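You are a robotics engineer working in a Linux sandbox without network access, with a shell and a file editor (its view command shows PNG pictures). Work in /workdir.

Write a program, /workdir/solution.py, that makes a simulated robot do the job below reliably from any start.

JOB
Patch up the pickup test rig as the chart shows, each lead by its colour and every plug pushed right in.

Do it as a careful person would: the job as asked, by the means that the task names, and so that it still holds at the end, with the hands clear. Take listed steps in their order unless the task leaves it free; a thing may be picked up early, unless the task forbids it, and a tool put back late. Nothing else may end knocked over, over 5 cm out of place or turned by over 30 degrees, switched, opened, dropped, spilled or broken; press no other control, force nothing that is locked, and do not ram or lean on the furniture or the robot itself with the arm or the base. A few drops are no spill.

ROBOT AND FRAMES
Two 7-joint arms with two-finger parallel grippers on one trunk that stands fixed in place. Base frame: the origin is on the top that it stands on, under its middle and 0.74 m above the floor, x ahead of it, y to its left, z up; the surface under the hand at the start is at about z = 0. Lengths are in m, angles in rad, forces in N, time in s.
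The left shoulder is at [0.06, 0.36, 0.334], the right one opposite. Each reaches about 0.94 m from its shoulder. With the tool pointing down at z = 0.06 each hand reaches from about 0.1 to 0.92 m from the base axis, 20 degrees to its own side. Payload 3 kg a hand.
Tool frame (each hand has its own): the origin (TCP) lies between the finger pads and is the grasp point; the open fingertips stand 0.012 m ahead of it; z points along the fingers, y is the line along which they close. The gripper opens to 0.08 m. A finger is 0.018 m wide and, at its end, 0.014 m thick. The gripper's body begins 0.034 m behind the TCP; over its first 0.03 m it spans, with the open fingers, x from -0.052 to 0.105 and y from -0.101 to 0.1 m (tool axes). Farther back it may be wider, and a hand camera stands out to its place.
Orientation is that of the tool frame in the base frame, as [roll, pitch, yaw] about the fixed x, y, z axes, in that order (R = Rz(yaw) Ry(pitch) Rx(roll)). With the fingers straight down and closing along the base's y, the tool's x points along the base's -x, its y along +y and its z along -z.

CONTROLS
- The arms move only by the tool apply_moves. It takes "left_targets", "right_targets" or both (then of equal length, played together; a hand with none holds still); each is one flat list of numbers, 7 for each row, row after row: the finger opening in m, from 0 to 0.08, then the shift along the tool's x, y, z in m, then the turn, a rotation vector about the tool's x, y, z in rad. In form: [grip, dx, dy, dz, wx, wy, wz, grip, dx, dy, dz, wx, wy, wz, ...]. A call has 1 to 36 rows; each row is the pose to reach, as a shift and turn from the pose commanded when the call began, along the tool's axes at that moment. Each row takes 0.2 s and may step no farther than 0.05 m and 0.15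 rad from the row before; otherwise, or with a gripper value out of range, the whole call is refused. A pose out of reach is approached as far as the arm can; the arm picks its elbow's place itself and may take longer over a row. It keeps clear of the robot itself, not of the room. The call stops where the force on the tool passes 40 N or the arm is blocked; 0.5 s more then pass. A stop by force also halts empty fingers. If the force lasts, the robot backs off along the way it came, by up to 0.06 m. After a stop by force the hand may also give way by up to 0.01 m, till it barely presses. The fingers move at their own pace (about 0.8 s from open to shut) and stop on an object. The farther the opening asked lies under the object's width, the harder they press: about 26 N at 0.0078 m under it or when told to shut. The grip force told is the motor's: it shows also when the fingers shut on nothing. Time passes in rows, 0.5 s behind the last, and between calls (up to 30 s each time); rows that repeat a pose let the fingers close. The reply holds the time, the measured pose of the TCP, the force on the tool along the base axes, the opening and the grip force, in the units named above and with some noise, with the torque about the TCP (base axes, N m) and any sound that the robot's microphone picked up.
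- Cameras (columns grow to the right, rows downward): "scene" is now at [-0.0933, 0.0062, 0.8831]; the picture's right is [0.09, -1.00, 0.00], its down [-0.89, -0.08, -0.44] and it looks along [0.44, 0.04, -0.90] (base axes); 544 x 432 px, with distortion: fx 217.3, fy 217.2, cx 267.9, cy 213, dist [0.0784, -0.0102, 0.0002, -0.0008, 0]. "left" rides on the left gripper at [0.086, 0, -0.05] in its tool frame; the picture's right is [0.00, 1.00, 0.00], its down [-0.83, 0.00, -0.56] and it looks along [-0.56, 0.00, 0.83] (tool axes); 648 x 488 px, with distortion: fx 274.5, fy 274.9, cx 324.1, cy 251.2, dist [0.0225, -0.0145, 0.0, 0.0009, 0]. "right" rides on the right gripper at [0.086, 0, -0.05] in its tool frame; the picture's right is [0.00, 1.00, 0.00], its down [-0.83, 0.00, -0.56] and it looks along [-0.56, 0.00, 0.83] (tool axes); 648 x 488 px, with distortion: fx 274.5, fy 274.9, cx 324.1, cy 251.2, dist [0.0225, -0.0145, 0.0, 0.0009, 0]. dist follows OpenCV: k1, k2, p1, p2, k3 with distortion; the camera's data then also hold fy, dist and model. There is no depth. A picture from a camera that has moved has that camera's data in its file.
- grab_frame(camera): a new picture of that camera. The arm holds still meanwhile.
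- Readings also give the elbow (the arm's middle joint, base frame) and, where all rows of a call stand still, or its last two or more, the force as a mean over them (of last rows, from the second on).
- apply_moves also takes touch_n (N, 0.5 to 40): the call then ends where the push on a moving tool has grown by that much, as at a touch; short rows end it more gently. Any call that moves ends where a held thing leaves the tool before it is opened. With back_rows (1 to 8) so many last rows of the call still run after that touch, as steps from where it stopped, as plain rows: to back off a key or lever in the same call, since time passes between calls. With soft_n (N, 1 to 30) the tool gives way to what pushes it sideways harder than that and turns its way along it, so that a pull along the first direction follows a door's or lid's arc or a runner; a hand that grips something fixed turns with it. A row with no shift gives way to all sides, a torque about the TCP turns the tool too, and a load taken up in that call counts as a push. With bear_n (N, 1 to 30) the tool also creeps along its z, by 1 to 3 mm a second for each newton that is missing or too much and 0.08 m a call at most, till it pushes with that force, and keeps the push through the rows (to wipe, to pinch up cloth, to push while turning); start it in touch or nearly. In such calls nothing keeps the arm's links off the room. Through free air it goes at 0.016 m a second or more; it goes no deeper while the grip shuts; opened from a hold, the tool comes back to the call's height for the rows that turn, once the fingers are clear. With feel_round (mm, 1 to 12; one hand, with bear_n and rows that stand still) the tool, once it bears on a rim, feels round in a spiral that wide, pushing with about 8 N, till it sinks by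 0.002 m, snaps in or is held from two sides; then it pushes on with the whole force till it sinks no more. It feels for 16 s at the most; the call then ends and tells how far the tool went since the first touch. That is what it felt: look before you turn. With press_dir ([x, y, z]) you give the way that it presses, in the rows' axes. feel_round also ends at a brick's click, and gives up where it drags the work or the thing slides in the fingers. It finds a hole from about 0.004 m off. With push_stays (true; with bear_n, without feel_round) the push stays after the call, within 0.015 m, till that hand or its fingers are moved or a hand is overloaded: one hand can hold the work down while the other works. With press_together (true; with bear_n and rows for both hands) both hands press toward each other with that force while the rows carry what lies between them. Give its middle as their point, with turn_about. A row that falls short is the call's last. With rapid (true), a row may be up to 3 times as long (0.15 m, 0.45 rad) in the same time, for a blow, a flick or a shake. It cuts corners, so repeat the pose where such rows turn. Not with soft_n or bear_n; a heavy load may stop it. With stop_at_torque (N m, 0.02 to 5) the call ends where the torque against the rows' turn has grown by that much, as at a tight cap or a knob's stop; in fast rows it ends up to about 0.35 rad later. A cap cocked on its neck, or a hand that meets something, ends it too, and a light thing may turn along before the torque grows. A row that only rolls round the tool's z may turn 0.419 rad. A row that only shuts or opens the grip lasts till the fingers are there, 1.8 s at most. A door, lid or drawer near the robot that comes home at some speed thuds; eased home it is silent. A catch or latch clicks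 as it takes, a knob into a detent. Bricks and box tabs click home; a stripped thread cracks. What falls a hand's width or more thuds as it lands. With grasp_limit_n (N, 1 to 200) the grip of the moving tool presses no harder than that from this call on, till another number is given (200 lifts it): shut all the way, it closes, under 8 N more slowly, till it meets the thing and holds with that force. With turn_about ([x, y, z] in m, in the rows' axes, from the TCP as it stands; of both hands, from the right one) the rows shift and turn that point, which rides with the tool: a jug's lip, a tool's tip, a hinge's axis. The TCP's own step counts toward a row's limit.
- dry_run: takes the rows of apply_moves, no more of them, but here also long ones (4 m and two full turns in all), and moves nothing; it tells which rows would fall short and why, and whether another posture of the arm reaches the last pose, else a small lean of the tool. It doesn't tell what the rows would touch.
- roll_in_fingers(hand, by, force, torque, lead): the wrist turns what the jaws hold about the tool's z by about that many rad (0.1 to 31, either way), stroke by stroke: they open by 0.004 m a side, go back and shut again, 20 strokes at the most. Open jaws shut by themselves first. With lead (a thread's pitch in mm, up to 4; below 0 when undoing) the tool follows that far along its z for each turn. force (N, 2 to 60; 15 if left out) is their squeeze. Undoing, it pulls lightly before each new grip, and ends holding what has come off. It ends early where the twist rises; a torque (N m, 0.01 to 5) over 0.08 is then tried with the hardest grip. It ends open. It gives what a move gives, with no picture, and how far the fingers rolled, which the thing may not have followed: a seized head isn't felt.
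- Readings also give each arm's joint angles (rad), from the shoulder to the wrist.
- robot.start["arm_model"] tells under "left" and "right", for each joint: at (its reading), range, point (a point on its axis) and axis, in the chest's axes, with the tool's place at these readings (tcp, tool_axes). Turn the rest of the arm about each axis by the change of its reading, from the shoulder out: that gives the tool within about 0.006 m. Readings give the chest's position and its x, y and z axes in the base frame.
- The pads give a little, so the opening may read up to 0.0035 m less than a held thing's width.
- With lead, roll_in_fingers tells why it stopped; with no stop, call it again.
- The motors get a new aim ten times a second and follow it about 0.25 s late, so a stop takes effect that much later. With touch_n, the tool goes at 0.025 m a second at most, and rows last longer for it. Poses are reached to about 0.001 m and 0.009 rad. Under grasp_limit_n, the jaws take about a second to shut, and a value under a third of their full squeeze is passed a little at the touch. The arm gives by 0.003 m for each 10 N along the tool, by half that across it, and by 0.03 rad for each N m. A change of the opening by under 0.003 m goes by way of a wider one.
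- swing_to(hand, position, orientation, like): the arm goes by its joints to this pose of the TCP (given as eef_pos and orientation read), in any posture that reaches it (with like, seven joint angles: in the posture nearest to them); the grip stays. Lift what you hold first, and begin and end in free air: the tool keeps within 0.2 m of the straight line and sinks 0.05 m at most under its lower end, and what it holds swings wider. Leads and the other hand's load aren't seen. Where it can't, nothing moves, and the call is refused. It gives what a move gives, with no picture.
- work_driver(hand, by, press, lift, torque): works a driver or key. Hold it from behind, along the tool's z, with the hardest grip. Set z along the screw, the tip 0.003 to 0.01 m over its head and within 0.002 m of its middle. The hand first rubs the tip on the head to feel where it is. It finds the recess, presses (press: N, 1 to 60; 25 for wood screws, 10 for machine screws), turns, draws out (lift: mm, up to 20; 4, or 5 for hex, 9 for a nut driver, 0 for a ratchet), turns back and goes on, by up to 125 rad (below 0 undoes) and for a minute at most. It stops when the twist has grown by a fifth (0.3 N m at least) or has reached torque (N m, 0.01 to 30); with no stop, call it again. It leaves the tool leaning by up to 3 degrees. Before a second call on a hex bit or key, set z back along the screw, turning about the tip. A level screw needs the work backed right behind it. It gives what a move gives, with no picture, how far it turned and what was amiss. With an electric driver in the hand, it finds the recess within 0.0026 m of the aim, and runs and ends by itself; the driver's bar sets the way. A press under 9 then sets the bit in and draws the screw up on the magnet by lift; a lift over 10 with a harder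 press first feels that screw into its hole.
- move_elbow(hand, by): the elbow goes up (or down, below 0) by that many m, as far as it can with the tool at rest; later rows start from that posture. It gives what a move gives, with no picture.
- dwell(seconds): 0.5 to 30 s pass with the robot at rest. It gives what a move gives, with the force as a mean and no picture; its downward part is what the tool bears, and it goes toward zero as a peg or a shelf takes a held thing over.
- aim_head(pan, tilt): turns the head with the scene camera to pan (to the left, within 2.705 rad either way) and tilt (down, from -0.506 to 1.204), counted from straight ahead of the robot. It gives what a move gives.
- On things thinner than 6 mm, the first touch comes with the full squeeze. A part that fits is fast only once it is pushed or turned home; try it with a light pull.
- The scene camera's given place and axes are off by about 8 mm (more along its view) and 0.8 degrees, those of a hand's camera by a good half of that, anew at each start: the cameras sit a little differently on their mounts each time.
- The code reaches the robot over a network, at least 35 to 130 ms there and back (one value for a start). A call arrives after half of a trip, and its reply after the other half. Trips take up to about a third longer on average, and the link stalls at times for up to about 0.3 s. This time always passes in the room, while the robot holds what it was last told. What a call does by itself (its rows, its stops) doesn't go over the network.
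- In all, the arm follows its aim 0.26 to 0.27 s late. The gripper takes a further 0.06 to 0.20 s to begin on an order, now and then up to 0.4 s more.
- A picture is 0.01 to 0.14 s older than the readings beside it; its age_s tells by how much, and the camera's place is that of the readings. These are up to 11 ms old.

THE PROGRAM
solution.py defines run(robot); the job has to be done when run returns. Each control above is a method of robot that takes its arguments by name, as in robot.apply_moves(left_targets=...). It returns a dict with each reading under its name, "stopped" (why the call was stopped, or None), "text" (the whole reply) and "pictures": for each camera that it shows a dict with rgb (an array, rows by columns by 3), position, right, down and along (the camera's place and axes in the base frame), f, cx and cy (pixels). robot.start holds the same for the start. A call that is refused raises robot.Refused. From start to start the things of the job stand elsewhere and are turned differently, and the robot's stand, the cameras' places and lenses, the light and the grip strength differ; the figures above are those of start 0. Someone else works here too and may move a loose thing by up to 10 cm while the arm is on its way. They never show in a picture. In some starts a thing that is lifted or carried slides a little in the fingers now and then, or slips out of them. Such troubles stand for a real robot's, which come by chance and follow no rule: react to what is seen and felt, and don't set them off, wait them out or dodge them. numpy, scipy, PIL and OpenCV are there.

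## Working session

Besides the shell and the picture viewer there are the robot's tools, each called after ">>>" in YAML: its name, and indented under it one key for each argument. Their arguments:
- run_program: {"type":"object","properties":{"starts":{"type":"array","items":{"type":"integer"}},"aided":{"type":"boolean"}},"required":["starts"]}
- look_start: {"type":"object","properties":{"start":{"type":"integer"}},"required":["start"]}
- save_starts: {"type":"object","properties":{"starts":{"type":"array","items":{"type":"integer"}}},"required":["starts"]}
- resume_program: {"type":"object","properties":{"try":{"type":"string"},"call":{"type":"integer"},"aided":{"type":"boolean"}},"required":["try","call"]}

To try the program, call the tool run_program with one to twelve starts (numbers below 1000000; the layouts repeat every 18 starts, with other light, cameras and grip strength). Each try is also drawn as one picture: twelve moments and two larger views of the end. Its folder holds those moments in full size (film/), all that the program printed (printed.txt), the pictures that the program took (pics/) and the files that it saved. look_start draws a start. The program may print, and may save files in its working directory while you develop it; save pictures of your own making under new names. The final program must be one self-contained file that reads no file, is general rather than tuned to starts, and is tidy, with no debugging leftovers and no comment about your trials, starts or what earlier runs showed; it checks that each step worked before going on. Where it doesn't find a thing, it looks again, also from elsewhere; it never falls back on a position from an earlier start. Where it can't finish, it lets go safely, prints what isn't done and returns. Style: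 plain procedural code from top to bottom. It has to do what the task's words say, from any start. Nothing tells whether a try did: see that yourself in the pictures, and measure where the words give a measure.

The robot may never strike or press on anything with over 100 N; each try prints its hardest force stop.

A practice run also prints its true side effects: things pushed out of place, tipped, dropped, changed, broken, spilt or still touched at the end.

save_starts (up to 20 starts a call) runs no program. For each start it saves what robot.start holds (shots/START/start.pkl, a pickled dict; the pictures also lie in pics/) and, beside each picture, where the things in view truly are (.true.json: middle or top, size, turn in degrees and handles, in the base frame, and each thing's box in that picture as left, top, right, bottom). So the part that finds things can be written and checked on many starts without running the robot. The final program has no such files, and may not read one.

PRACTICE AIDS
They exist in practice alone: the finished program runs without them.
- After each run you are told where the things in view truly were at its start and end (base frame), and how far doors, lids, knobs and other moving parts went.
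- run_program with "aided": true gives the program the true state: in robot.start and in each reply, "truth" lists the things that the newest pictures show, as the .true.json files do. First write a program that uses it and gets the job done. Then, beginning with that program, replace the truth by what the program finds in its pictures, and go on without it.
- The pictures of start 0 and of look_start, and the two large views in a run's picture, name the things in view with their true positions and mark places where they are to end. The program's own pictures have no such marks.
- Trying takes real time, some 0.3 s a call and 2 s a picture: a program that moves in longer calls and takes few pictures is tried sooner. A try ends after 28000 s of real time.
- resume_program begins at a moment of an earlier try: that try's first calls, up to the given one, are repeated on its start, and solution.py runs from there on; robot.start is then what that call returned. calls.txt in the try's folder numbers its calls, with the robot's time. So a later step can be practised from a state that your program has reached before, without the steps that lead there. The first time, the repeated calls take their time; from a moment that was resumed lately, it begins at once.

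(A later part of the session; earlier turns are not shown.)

View /workdir/pics/m0.png

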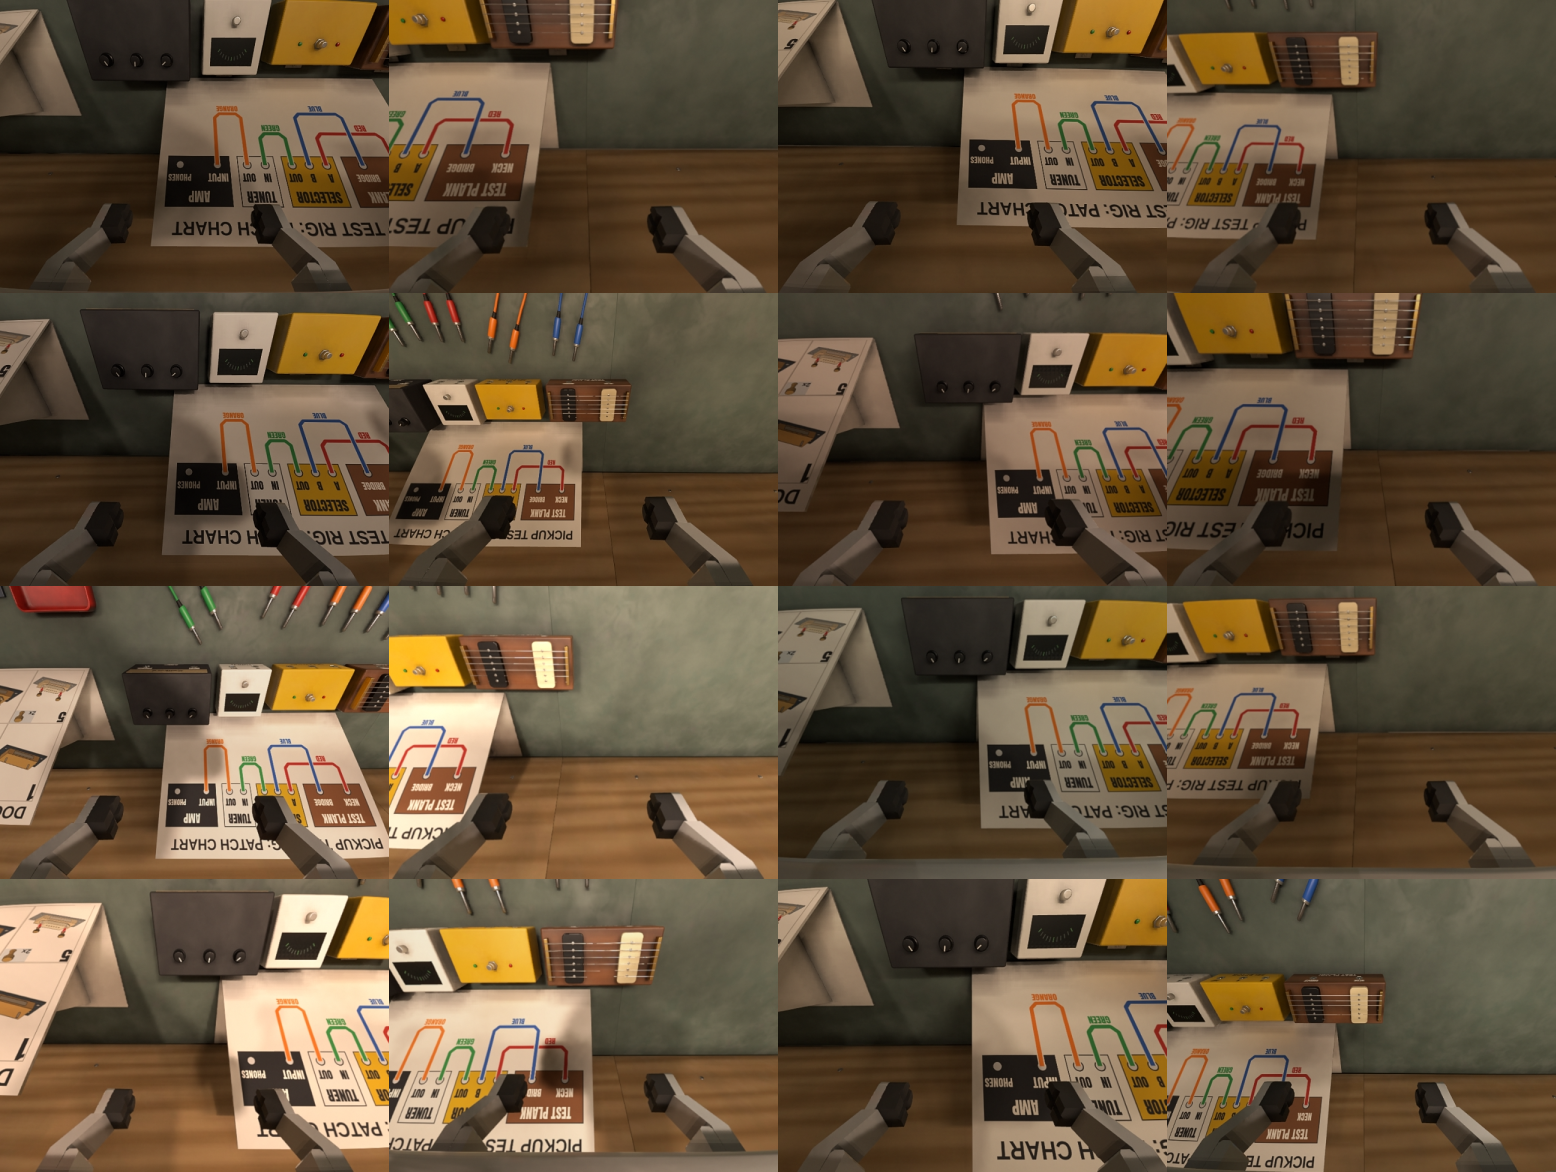

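```bash
mkdir -p /workdir/dev; cd /workdir; cat > dev/lib0.py <<'EOF'
import numpy as np, cv2, pickle, json
from scipy.spatial.transform import Rotation as Rot
DOWN = np.diag([-1.0, 1.0, -1.0])
S = {}
def tool_rot(yaw=0.0, lean=0.0):
    return Rot.from_euler('z', yaw).as_matrix() @ Rot.from_euler('y', -lean).as_matrix() @ DOWN
def note(r):
    S['last'] = r
    return r
def pose(hand):
    r = S['last']
    return np.array(r[hand + '_eef_pos']), Rot.from_euler('xyz', r[hand + '_orientation']).as_matrix()
def rows_to(hand, p, R, grip, step=0.04, turn=0.13, n=None):
    p0, R0 = pose(hand)
    d = R0.T @ (np.array(p) - p0)
    w = Rot.from_matrix(R0.T @ R).as_rotvec()
    if n is None:
        n = max(1, int(np.ceil(max(np.linalg.norm(d) / step, np.linalg.norm(w) / turn))))
    return [[grip, *(d * k / n), *(w * k / n)] for k in range(1, n + 1)]
def go(robot, hand, p, R, grip, step=0.04, **kw):
    rows = rows_to(hand, p, R, grip, step)
    r = note(robot.apply_moves(**{hand + '_targets': [float(x) for x in np.ravel(rows)]}, **kw))
    q, Q = pose(hand)
    print(hand, 't', r['time_s'], 'to', np.round(p, 4), 'err', np.round(q - p, 4), np.round(Rot.from_matrix(Q @ R.T).as_rotvec(), 3), 'F', r[hand + '_contact_force'], 'gap', r[hand + '_finger_gap'], r['stopped'], list(r.get('pictures', {})))
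    return r
def snap(robot, cam, name):
    r = robot.grab_frame(camera=cam)
    pickle.dump(r, open(name + '.pkl', 'wb'))
    return r
EOF
cat > dev/e1.py <<'EOF'
def run(robot):
    note(robot.start)
    print(robot.start.get('truth'))
    go(robot, 'left', [0.40, 0.35, 0.31], tool_rot(), 0.08)
    go(robot, 'right', [0.35, -0.1, 0.31], tool_rot(), 0.08)
    r = snap(robot, 'right', 'a0'); print(r['text']); print(r.keys())
    snap(robot, 'scene', 's0')
    for i, y in enumerate([-0.2, -0.07, 0.05, 0.2]):
        go(robot, 'right', [0.40, y, 0.08], tool_rot(0, 0.3), 0.08)
        r = snap(robot, 'right', f'b{i}')
    print(r.get('truth'))
    for i, y in enumerate([0.2, 0.05, -0.07, -0.2]):
        go(robot, 'right', [0.45, y, 0.045], tool_rot(0, 0.2), 0.08)
        snap(robot, 'right', f'c{i}')
    go(robot, 'right', [0.35, -0.2, 0.15], tool_rot(0, 0), 0.08)
    go(robot, 'left', [0.40, 0.15, 0.15], tool_rot(0, 0), 0.08)
    snap(robot, 'left', 'd0')
    go(robot, 'right', [0.35, -0.2, 0.15], tool_rot(-1.2, 0), 0.08)
    go(robot, 'left', [0.35, 0.1, 0.17], tool_rot(-1.57, 0.6), 0.08)
    snap(robot, 'left', 'd1')
    go(robot, 'right', [0.35, -0.2, 0.15], tool_rot(0, 0), 0.013)
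    snap(robot, 'left', 'd2')
    snap(robot, 'right', 'd3')
EOF
cat dev/lib0.py dev/e1.py > solution.py
```

```text
(no output)
```

>>> run_program:
  starts: [0]
  aided: true

```text
start 0: the program ran to its end; ended at 30 s after 29 calls; force stops 0; side effects: none; picture: runs/003_start0/film.png
truly, at the start (base frame, m): red patch lead middle [0.292, -0.101, 0.003]; red jack plug middle [0.406, -0.055, 0.007], turned 101.0 degrees; red jack plug middle [0.415, -0.1, 0.007], turned 101.0 degrees; blue patch lead middle [0.267, 0.181, 0.003]; blue jack plug middle [0.382, 0.226, 0.007], turned 101.0 degrees; blue jack plug middle [0.39, 0.18, 0.007], turned 101.0 degrees; green patch lead middle [0.18, -0.106, 0.004]; green jack plug middle [0.304, -0.095, 0.007], turned 82.0 degrees; green jack plug middle [0.296, -0.148, 0.007], turned 83.0 degrees; orange patch lead middle [0.258, 0.108, 0.003]; orange jack plug middle [0.382, 0.12, 0.007], turned 85.0 degrees; orange jack plug middle [0.378, 0.074, 0.007], turned 85.0 degrees; patch chart middle [0.686, 0.02, 0.133], turned -90.0 degrees
truly, at the end (base frame, m): red patch lead middle [0.292, -0.101, 0.003]; red jack plug middle [0.406, -0.055, 0.007], turned 101.0 degrees; red jack plug middle [0.415, -0.1, 0.007], turned 101.0 degrees; blue patch lead middle [0.267, 0.181, 0.003]; blue jack plug middle [0.382, 0.226, 0.007], turned 101.0 degrees; green patch lead middle [0.18, -0.106, 0.004]; green jack plug middle [0.304, -0.095, 0.007], turned 82.0 degrees; green jack plug middle [0.296, -0.148, 0.007], turned 83.0 degrees; orange patch lead middle [0.258, 0.108, 0.003]; orange jack plug middle [0.382, 0.12, 0.007], turned 85.0 degrees; orange jack plug middle [0.378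, 0.074, 0.007], turned 85.0 degrees; red scrap tray middle [0.33, -0.415, 0.014], turned -90.0 degrees; patch chart middle [0.686, 0.02, 0.133], turned -90.0 degrees
': 'blue jack plug', 'centre': [0.382, 0.226, 0.007], 'size': [0.013, 0.013, 0.077], 'yaw': 101.0, 'tilt': 90, 'foot_top_z': [0.0, 0.013]}, {'name': 'blue jack plug', 'centre': [0.39, 0.18, 0.007], 'size': [0.013, 0.013, 0.077], 'yaw': 101.0, 'tilt': 90, 'foot_top_z': [0.0, 0.013]}, {'name': 'green patch lead', 'centre': [0.18, -0.106, 0.004], 'corners': [[0.117, -0.115, 0.002], [0.256, -0.143, 0.007], [0.264, -0.09, 0.008], [0.12, -0.077, 0.002]], 'top_z': 0.008}, {'name': 'green jack plug', 'centre': [0.304, -0.095, 0.007], 'size': [0.013, 0.013, 0.077], 'yaw': 82.0, 'tilt': 89, 'foot_top_z': [-0.001, 0.014]}, {'name': 'green jack plug', 'centre': [0.296, -0.148, 0.007], 'size': [0.013, 0.013, 0.077], 'yaw': 83.0, 'tilt': 90, 'foot_top_z': [0.0, 0.013]}, {'name': 'orange patch lead', 'centre': [0.258, 0.108, 0.003], 'corners': [[0.186, 0.102, 0.002], [0.337, 0.077, 0.007], [0.341, 0.123, 0.007], [0.194, 0.13, 0.002]], 'top_z': 0.007}, {'name': 'orange jack plug', 'centre': [0.382, 0.12, 0.007], 'size': [0.013, 0.013, 0.077], 'yaw': 85.0, 'tilt': 90, 'foot_top_z': [0.0, 0.013]}, {'name': 'orange jack plug', 'centre': [0.378, 0.074, 0.007], 'size': [0.013, 0.013, 0.077], 'yaw': 85.0, 'tilt': 90, 'foot_top_z': [0.0, 0.013]}, {'name': 'patch chart', 'centre': [0.686, 0.02, 0.133], 'size': [0.42, 0.193, 0.265], 'yaw': -90.0, 'tilt': 0, 'foot_top_z': [0.0, 0.265]}]
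right t 12.6 to [0.45  0.2   0.045] err [-0.0018  0.0001  0.0007] [ 0.004  0.003 -0.001] F [0.2, 0.1, -0.2] gap 0.08 None []
right t 14.1 to [0.45  0.05  0.045] err [-0.0008 -0.0005  0.0025] [ 0.006 -0.002  0.001] F [0.4, -1.2, 0.4] gap 0.08 None []
right t 15.4 to [ 0.45  -0.07   0.045] err [ 0.0008 -0.0003 -0.0017] [-0.004 -0.001  0.003] F [-0.3, -0.3, 0.3] gap 0.08 None []
right t 16.9 to [ 0.45  -0.2    0.045] err [0.0018 0.0004 0.0016] [-0.002 -0.003 -0.002] F [0.1, 0.0, -0.4] gap 0.08 None []
right t 19.6 to [ 0.35 -0.2   0.15] err [-0.0015 -0.0002 -0.0025] [-0.004  0.002  0.002] F [0.0, 0.3, -0.2] gap 0.08 None []
left t 21.6 to [0.4  0.15 0.15] err [-0.0013  0.0006  0.0021] [0.004 0.002 0.002] F [0.0, 0.5, 0.6] gap 0.0799 None []
right t 24.3 to [ 0.35 -0.2   0.15] err [0.0004 0.0002 0.0008] [0.001 0.004 0.   ] F [-0.3, -0.2, -0.3] gap 0.08 None []
left t 27.5 to [0.35 0.1  0.17] err [ 0.0007 -0.0009 -0.0003] [-0.001 -0.001 -0.006] F [0.3, -0.1, 0.3] gap 0.0799 None []
right t 30.2 to [ 0.35 -0.2   0.15] err [0.0012 0.0003 0.0003] [ 0.002 -0.002  0.006] F [0.6, -0.8, 0.7] gap 0.0131 None []
```

```bash
cd /workdir; ls runs/003_start0 runs/003_start0/*/; cat runs/003_start0/calls.txt | cut -c1-200; grep -v "^\[{" runs/003_start0/printed.txt | cut -c1-400 | head -40
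```

```text
runs/003_start0:
a0.pkl
b0.pkl
b1.pkl
b2.pkl
b3.pkl
c0.pkl
c1.pkl
c2.pkl
c3.pkl
calls.txt
d0.pkl
d1.pkl
d2.pkl
d3.pkl
film
film.png
pics
printed.txt
s0.pkl
solution.py

runs/003_start0/film/:
00_0s.png
01_4s.png
02_4s.png
03_10s.png
04_10s.png
05_15s.png
06_15s.png
07_22s.png
08_22s.png
09_28s.png
10_28s.png
11_30s.png

runs/003_start0/pics/:
000_left.json
000_left.png
000_right.json
000_right.png
000_scene.json
000_scene.png
003_right.json
003_right.png
004_scene.json
004_scene.png
006_right.json
006_right.png
008_right.json
008_right.png
011_right.json
011_right.png
013_right.json
013_right.png
015_right.json
015_right.png
017_right.json
017_right.png
020_right.json
020_right.png
022_right.json
022_right.png
026_left.json
026_left.png
030_left.json
030_left.png
032_left.json
032_left.png
033_right.json
033_right.png
1 2.0 s apply_moves
2 4.0 s apply_moves
3 4.1 s grab_frame
4 4.2 s grab_frame
5 6.8 s apply_moves
6 6.9 s grab_frame
7 8.5 s apply_moves
8 8.6 s grab_frame
9 10.0 s apply_moves
10 10.0 s grab_frame
11 11.5 s apply_moves
12 11.5 s grab_frame
13 12.6 s apply_moves
14 12.6 s grab_frame
15 14.1 s apply_moves
16 14.2 s grab_frame
17 15.4 s apply_moves
18 15.5 s grab_frame
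19 16.9 s apply_moves
20 17.0 s grab_frame
21 19.6 s apply_moves
22 21.6 s apply_moves
23 21.6 s grab_frame
24 24.3 s apply_moves
25 27.5 s apply_moves
26 27.6 s grab_frame
27 30.2 s apply_moves
28 30.3 s grab_frame
29 30.4 s grab_frame
left t 2.0 to [0.4  0.35 0.31] err [-0.0006 -0.0002 -0.0017] [-0.002 -0.003 -0.001] F [0.2, -0.7, 0.0] gap 0.0799 None []
right t 4.0 to [ 0.35 -0.1   0.31] err [-0.0002 -0.0021 -0.0003] [-0.001 -0.004 -0.002] F [0.1, -0.5, -0.6] gap 0.08 None []
taken
dict_keys(['stopped', 'text', 'taken', 'truth', 'pictures'])
right t 6.8 to [ 0.4  -0.2   0.08] err [-0.0007  0.0018 -0.0008] [ 0.    -0.001 -0.   ] F [0.4, -0.4, 0.1] gap 0.08 None []
right t 8.5 to [ 0.4  -0.07  0.08] err [ 0.0003 -0.0011 -0.0008] [-0.002  0.001  0.001] F [0.2, -0.2, -0.9] gap 0.08 None []
right t 10.0 to [0.4  0.05 0.08] err [-0.0006  0.0018  0.0024] [-0.003  0.003  0.001] F [0.3, 0.1, 0.8] gap 0.08 None []
right t 11.5 to [0.4  0.2  0.08] err [ 0.0011  0.0003 -0.0003] [ 0.001  0.001 -0.001] F [-0.8, 0.4, -0.7] gap 0.08 None []
right t 12.6 to [0.45  0.2   0.045] err [-0.0018  0.0001  0.0007] [ 0.004  0.003 -0.001] F [0.2, 0.1, -0.2] gap 0.08 None []
right t 14.1 to [0.45  0.05  0.045] err [-0.0008 -0.0005  0.0025] [ 0.006 -0.002  0.001] F [0.4, -1.2, 0.4] gap 0.08 None []
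right t 15.4 to [ 0.45  -0.07   0.045] err [ 0.0008 -0.0003 -0.0017] [-0.004 -0.001  0.003] F [-0.3, -0.3, 0.3] gap 0.08 None []
right t 16.9 to [ 0.45  -0.2    0.045] err [0.0018 0.0004 0.0016] [-0.002 -0.003 -0.002] F [0.1, 0.0, -0.4] gap 0.08 None []
right t 19.6 to [ 0.35 -0.2   0.15] err [-0.0015 -0.0002 -0.0025] [-0.004  0.002  0.002] F [0.0, 0.3, -0.2] gap 0.08 None []
left t 21.6 to [0.4  0.15 0.15] err [-0.0013  0.0006  0.0021] [0.004 0.002 0.002] F [0.0, 0.5, 0.6] gap 0.0799 None []
right t 24.3 to [ 0.35 -0.2   0.15] err [0.0004 0.0002 0.0008] [0.001 0.004 0.   ] F [-0.3, -0.2, -0.3] gap 0.08 None []
left t 27.5 to [0.35 0.1  0.17] err [ 0.0007 -0.0009 -0.0003] [-0.001 -0.001 -0.006] F [0.3, -0.1, 0.3] gap 0.0799 None []
right t 30.2 to [ 0.35 -0.2   0.15] err [0.0012 0.0003 0.0003] [ 0.002 -0.002  0.006] F [0.6, -0.8, 0.7] gap 0.0131 None []
```

View /workdir/runs/003_start0/film.png

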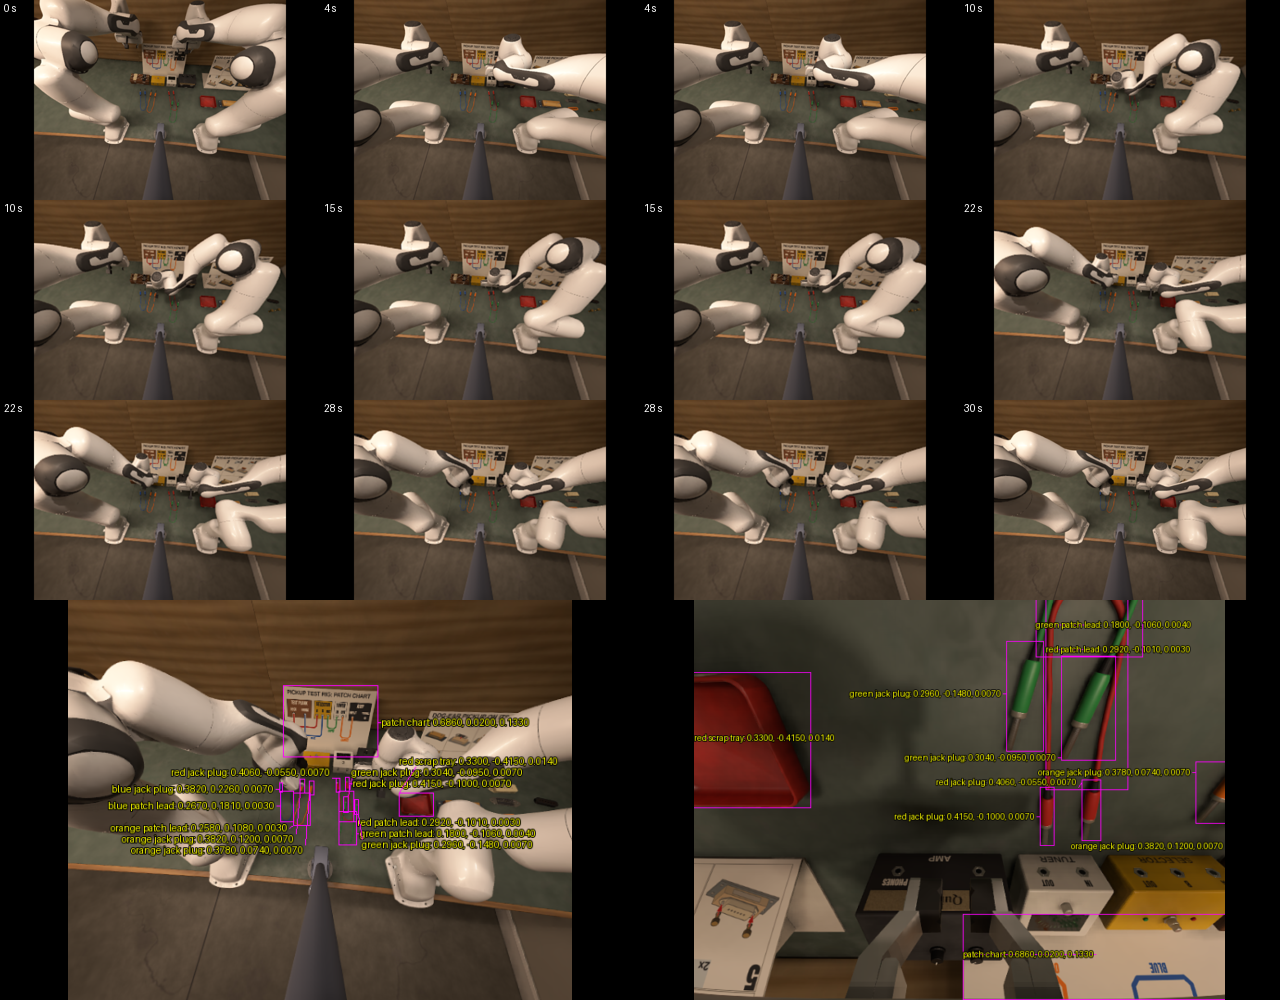

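```bash
cd /workdir; python3 -c "
import cv2,numpy as np,pickle
def L(n):
    r=pickle.load(open(f'runs/003_start0/{n}.pkl','rb')); p=list(r['pictures'].values())[0]; return p['rgb'][::-1,::-1,::-1]
cv2.imwrite('pics/m0.png',np.vstack([np.hstack([L('b3'),L('b2')]),np.hstack([L('b1'),L('b0')]),np.hstack([L('a0'),L('d0')])]))
cv2.imwrite('pics/m1.png',np.vstack([np.hstack([L('c0'),L('c1')]),np.hstack([L('c2'),L('c3')]),np.hstack([L('d1'),L('d2')])]))
"
```

```text
(no output)
```

View /workdir/pics/m0.png

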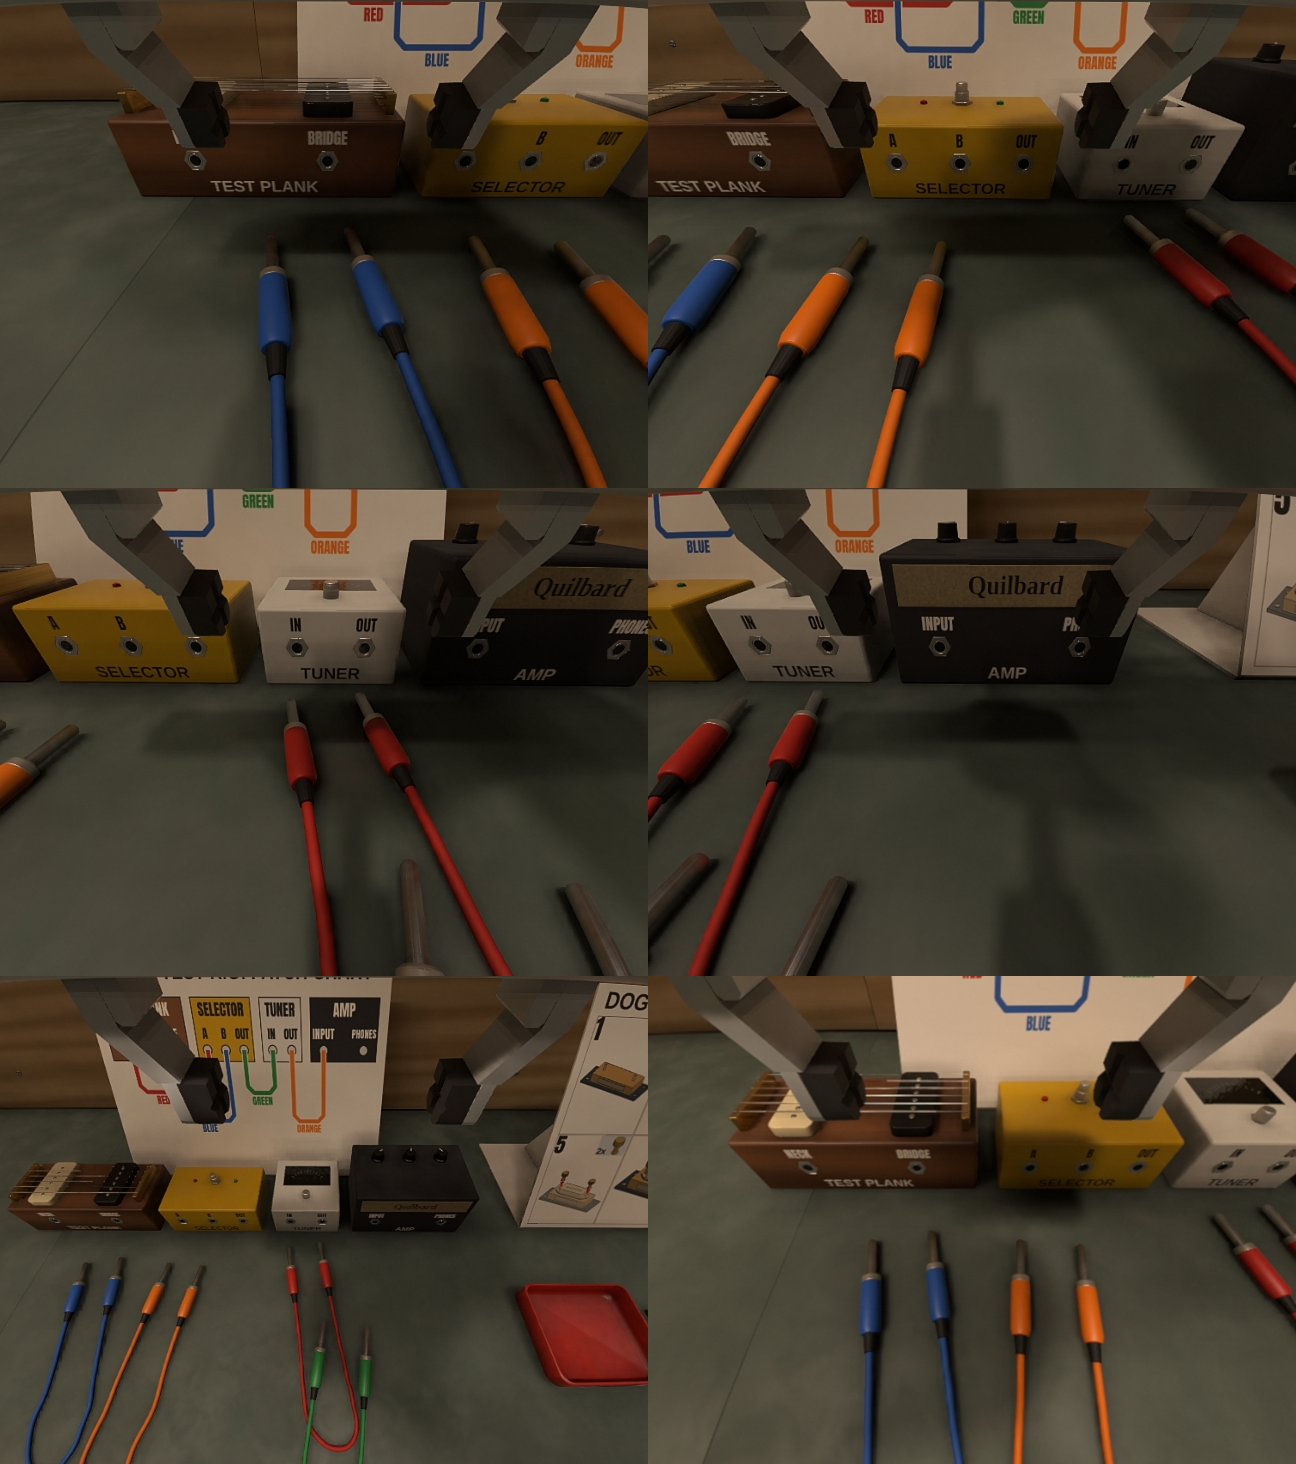

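View /workdir/pics/m1.png

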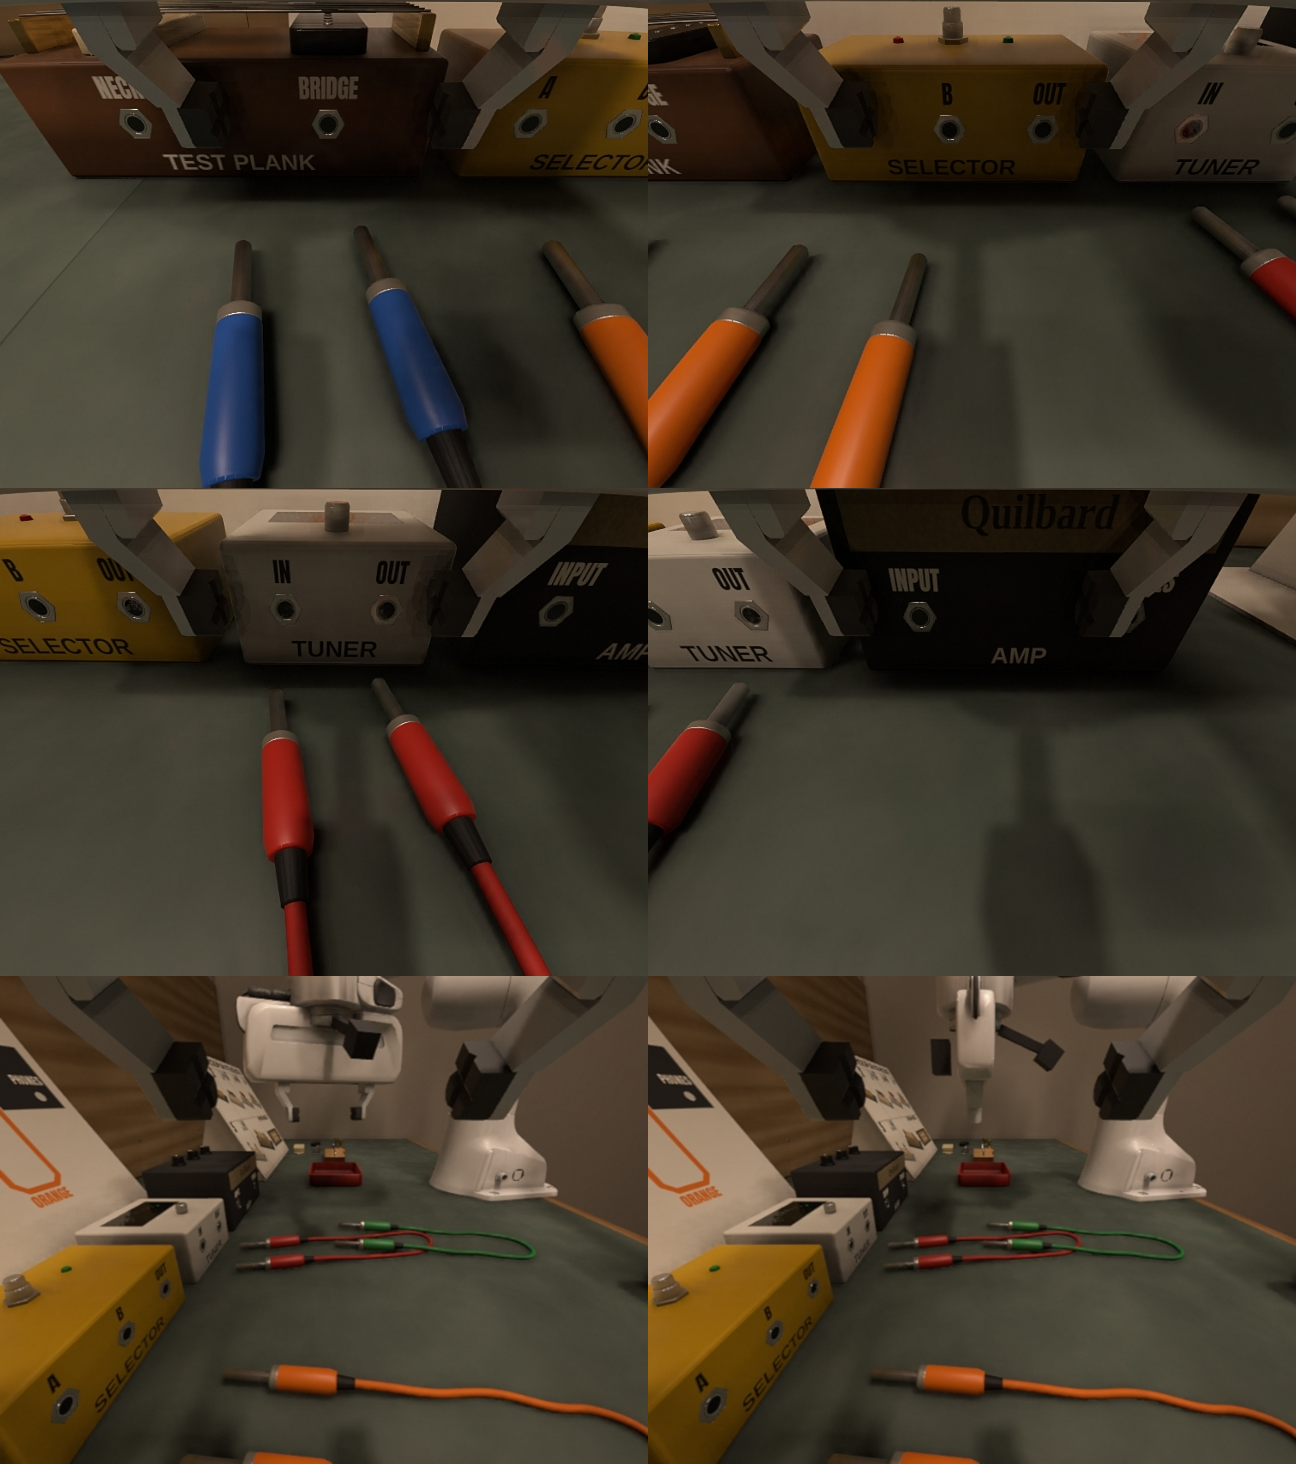

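```bash
cd /workdir; cat > dev/geo.py <<'EOF'
import numpy as np, cv2, pickle, json
def load(path):
    r=pickle.load(open(path,'rb')); return list(r['pictures'].values())[0]
def loadpng(path):
    p=json.load(open(path[:-4]+'.json')); p={k:(np.array(v) if isinstance(v,list) else v) for k,v in p.items()}
    p['rgb']=cv2.imread(path)[:,:,::-1].copy(); return p
def K(p): return np.array([[p['f'],0,p['cx']],[0,p['fy'],p['cy']],[0,0,1]])
def RR(p): return np.array([p['right'],p['down'],p['along']])
def ray(p,uv):
    n=cv2.undistortPoints(np.array(uv,float).reshape(-1,1,2),K(p),np.array(p['dist'],float)).reshape(-1,2)
    d=np.c_[n,np.ones(len(n))]@RR(p); return d/np.linalg.norm(d,axis=1)[:,None]
def proj(p,X):
    c=(np.array(X,float).reshape(-1,3)-p['position'])@RR(p).T
    return cv2.projectPoints(c,np.zeros(3),np.zeros(3),K(p),np.array(p['dist'],float))[0].reshape(-1,2)
def onplane(p,uv,ax,val):
    d=ray(p,uv); t=(val-p['position'][ax])/d[:,ax]; return p['position']+d*t[:,None]
def tri(obs):
    A=np.zeros((3,3));b=np.zeros(3)
    for p,uv in obs:
        d=ray(p,uv)[0]; M=np.eye(3)-np.outer(d,d); A+=M;b+=M@p['position']
    X=np.linalg.solve(A,b); return X,[np.round(proj(p,X)[0]-uv,1).tolist() for p,uv in obs]
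EOF
python3 -c "
import sys; sys.path.insert(0,'dev')
from geo import *
P={n:load(f'runs/003_start0/{n}.pkl') for n in 'b0 b1 b2 b3 c0 c1 c2 c3 a0 d0 d1 d2'.split()}
off={'b3':(0,0),'b2':(648,0),'b1':(0,488),'b0':(648,488),'a0':(0,976),'d0':(648,976),'c0':(0,0),'c1':(648,0),'c2':(0,488),'c3':(648,488),'d1':(0,976),'d2':(648,976)}
def o(n,u,v): return (P[n],np.array([647-(u-off[n][0]),487-(v-off[n][1])]))
for name,obs in dict(
 neck=[o('b3',195,160),o('c0',135,123)],
 bridge=[o('b3',327,160),o('b2',759,161),o('c0',328,123)],
 A=[o('b3',465,160),o('b2',896,162),o('b1',65,645),o('c0',531,123)],
 B=[o('b3',531,161),o('b2',960,163),o('b1',131,646),o('c1',949,129),o('c2',38,606)],
 OUT=[o('b2',1024,164),o('b1',196,647),o('c1',1043,129)],
 IN=[o('b2',1124,164),o('b1',297,648),o('b0',761,646),o('c2',286,609)],
 TOUT=[o('b2',1193,164),o('b1',366,648),o('b0',829,646),o('c2',386,610),o('c3',747,615)],
 INP=[o('b1',478,649),o('b0',939,647),o('c2',556,611),o('c3',920,617)],
 PH=[o('b1',619,650),o('b0',1080,647)],
).items(): print(name,*tri(obs))
for n,u,v in [('b0',1000,560),('b0',1000,683),('b2',960,115),('b2',960,198),('b3',260,115),('b1',330,601)]:
    p,uv=o(n,u,v); print(n,onplane(p,uv,0,0.505))
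for n,u,v in [('b0',1000,683),('b2',960,198),('c1',950,180)]:
    p,uv=o(n,u,v); print(n,onplane(p,uv,2,0.0))
# orthophotos
def ortho(p,ax,val,a0,a1,b0,b1,res):
    a=np.arange(a0,a1,-res);b=np.arange(b0,b1,-res);A,B=np.meshgrid(a,b)
    X=np.stack([np.full_like(A,val),A,B],-1) if ax==0 else np.stack([B,A,np.full_like(A,val)],-1)
    m=proj(p,X.reshape(-1,3)).reshape(*A.shape,2).astype('f4')
    return cv2.remap(p['rgb'],m,None,cv2.INTER_CUBIC)[:,:,::-1]
cv2.imwrite('pics/m0.png',np.hstack([ortho(P[n],2,0.0065,y+.04,y-.04,0.44,0.32,0.00015) for n,y in [('b3',.226),('b2',.075),('d0',.12)]]))
"
```

```text
neck [0.48290942 0.28760515 0.02609244] [[-0.0, 0.2], [-0.0, -0.4]]
bridge [0.48351115 0.19778996 0.02591425] [[0.1, 0.2], [-0.0, -0.1], [-0.1, -0.1]]
A [0.4828952  0.10351411 0.02602307] [[-0.3, 0.5], [-0.1, -0.2], [-0.1, -0.9], [0.2, 0.9]]
B [0.48286033 0.05941287 0.02582031] [[0.7, 1.4], [0.2, 0.3], [0.6, -0.4], [-2.4, -0.6], [0.5, -1.4]]
OUT [0.4833082  0.01537202 0.02536011] [[0.9, 0.8], [-0.1, -0.2], [-1.3, -0.9]]
IN [ 0.48275245 -0.05385446  0.02548732] [[0.7, 0.6], [-0.4, 0.1], [1.1, -0.2], [-1.6, -1.0]]
TOUT [ 0.48111221 -0.09998579  0.02635534] [[0.7, 0.8], [0.9, 0.2], [2.5, -0.2], [-3.6, -0.1], [-3.2, -1.1]]
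INP [ 0.48201058 -0.17621993  0.02566102] [[0.9, 0.8], [-0.2, -0.1], [-1.3, -0.4], [-0.1, -0.6]]
PH [ 0.48077562 -0.27220789  0.02575782] [[-0.2, 0.7], [0.1, -0.7]]
b0 [[ 0.505      -0.21656495  0.07391727]]
b0 [[ 0.505      -0.22258292 -0.01573727]]
b2 [[0.505      0.05937972 0.05106858]]
b2 [[ 0.505       0.06094592 -0.01566457]]
b3 [[0.505      0.24401258 0.04905349]]
b1 [[ 0.505      -0.07619046  0.0498137 ]]
b0 [[ 0.47796759 -0.21933757  0.        ]]
b2 [[0.47888048 0.05976739 0.        ]]
c1 [[0.480073   0.06141382 0.        ]]
```

View /workdir/pics/m0.png

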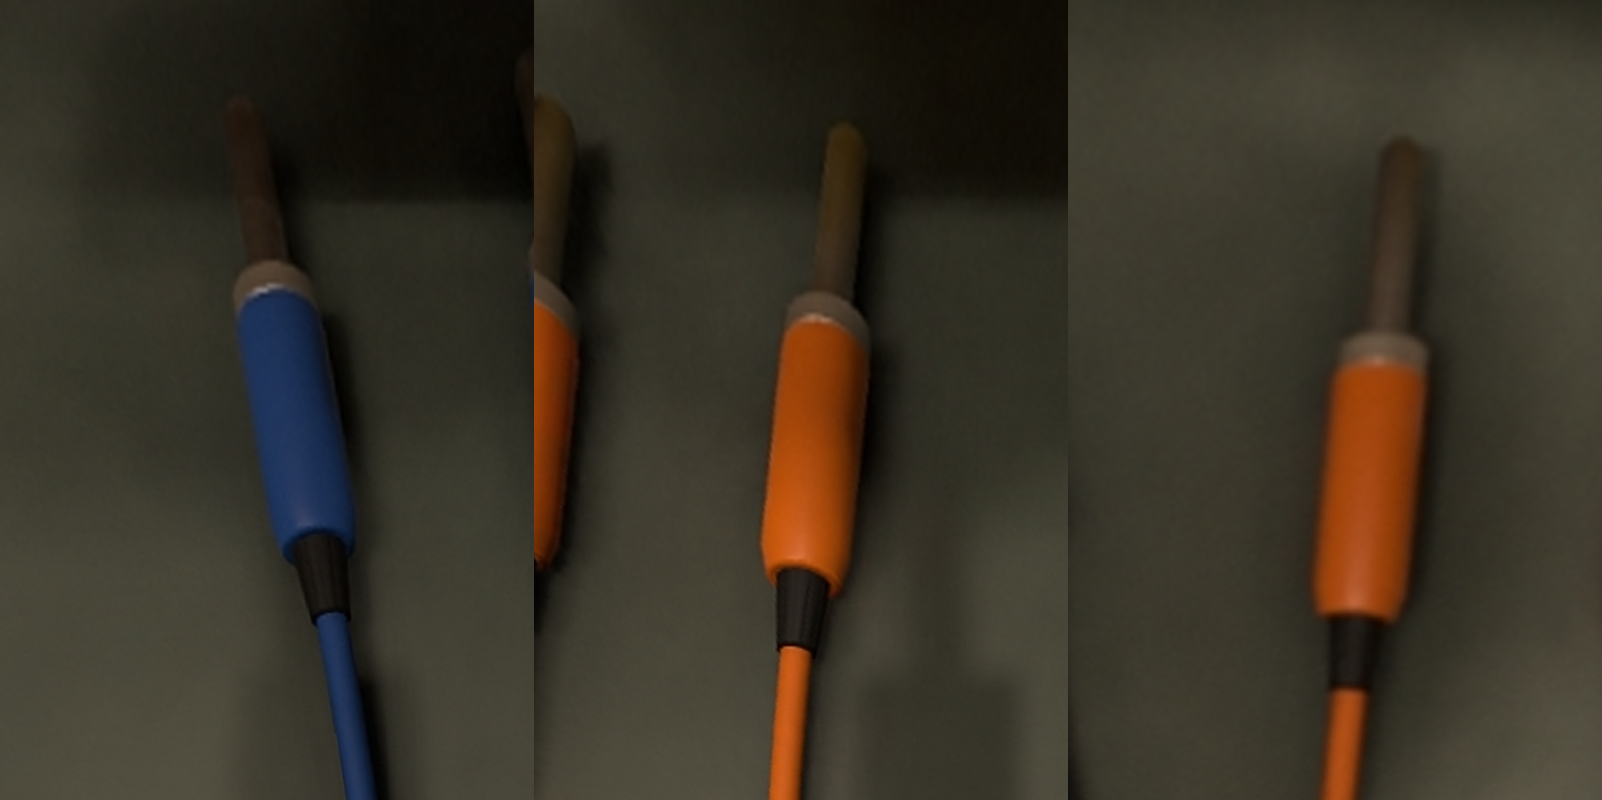

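```bash
cd /workdir; cat >> dev/geo.py <<'EOF'
def ortho(p,ax,val,a0,a1,b0,b1,res):
    a=np.arange(a0,a1,-res);b=np.arange(b0,b1,-res);A,B=np.meshgrid(a,b)
    X=np.stack([np.full_like(A,val),A,B],-1) if ax==0 else np.stack([B,A,np.full_like(A,val)],-1)
    m=proj(p,X.reshape(-1,3)).reshape(*A.shape,2).astype('f4')
    return cv2.remap(p['rgb'],m,None,cv2.INTER_CUBIC)[:,:,::-1]
EOF
python3 -c "
import sys; sys.path.insert(0,'dev')
from geo import *
P={n:load(f'runs/003_start0/{n}.pkl') for n in 'b0 b1 b2 b3 c0 c1 c2 c3 a0 d0 d1 d2'.split()}
Y=[.2876,.1978,.1035,.0594,.0154,-.0539,-.1,-.1762,-.2722]
rows=[]
for ns in ['c0 c0 c0 c1 c1 c2 c2 c3 b0','b3 b3 b2 b2 b2 b1 b1 b0 b1','d0 d0 d0 d0 d0 d0 a0 a0 a0']:
    rows.append(np.hstack([ortho(P[n],0,0.483,y+.0125,y-.01249,0.0385,0.01351,0.00015) for n,y in zip(ns.split(),Y)]))
im=np.vstack(rows); cv2.imwrite('pics/m0.png',np.clip(255*(im/255.)**.7*1.3,0,255))
for n,u,v in [('b0',1000-648,560-488),('b2',960-648,115),('b3',260,115),('b1',330,601-488)]:
    print(n,onplane(P[n],[647-u,487-v],0,0.484))
"
```

```text
b0 [[ 0.484      -0.21466606  0.07687265]]
b2 [[0.484      0.05859445 0.05674919]]
b3 [[0.484      0.23947326 0.0546813 ]]
b1 [[ 0.484      -0.07570211  0.05533037]][ WARN:0@0.931] global loadsave.cpp:1063 imwrite_ Unsupported depth image for selected encoder is fallbacked to CV_8U.
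```

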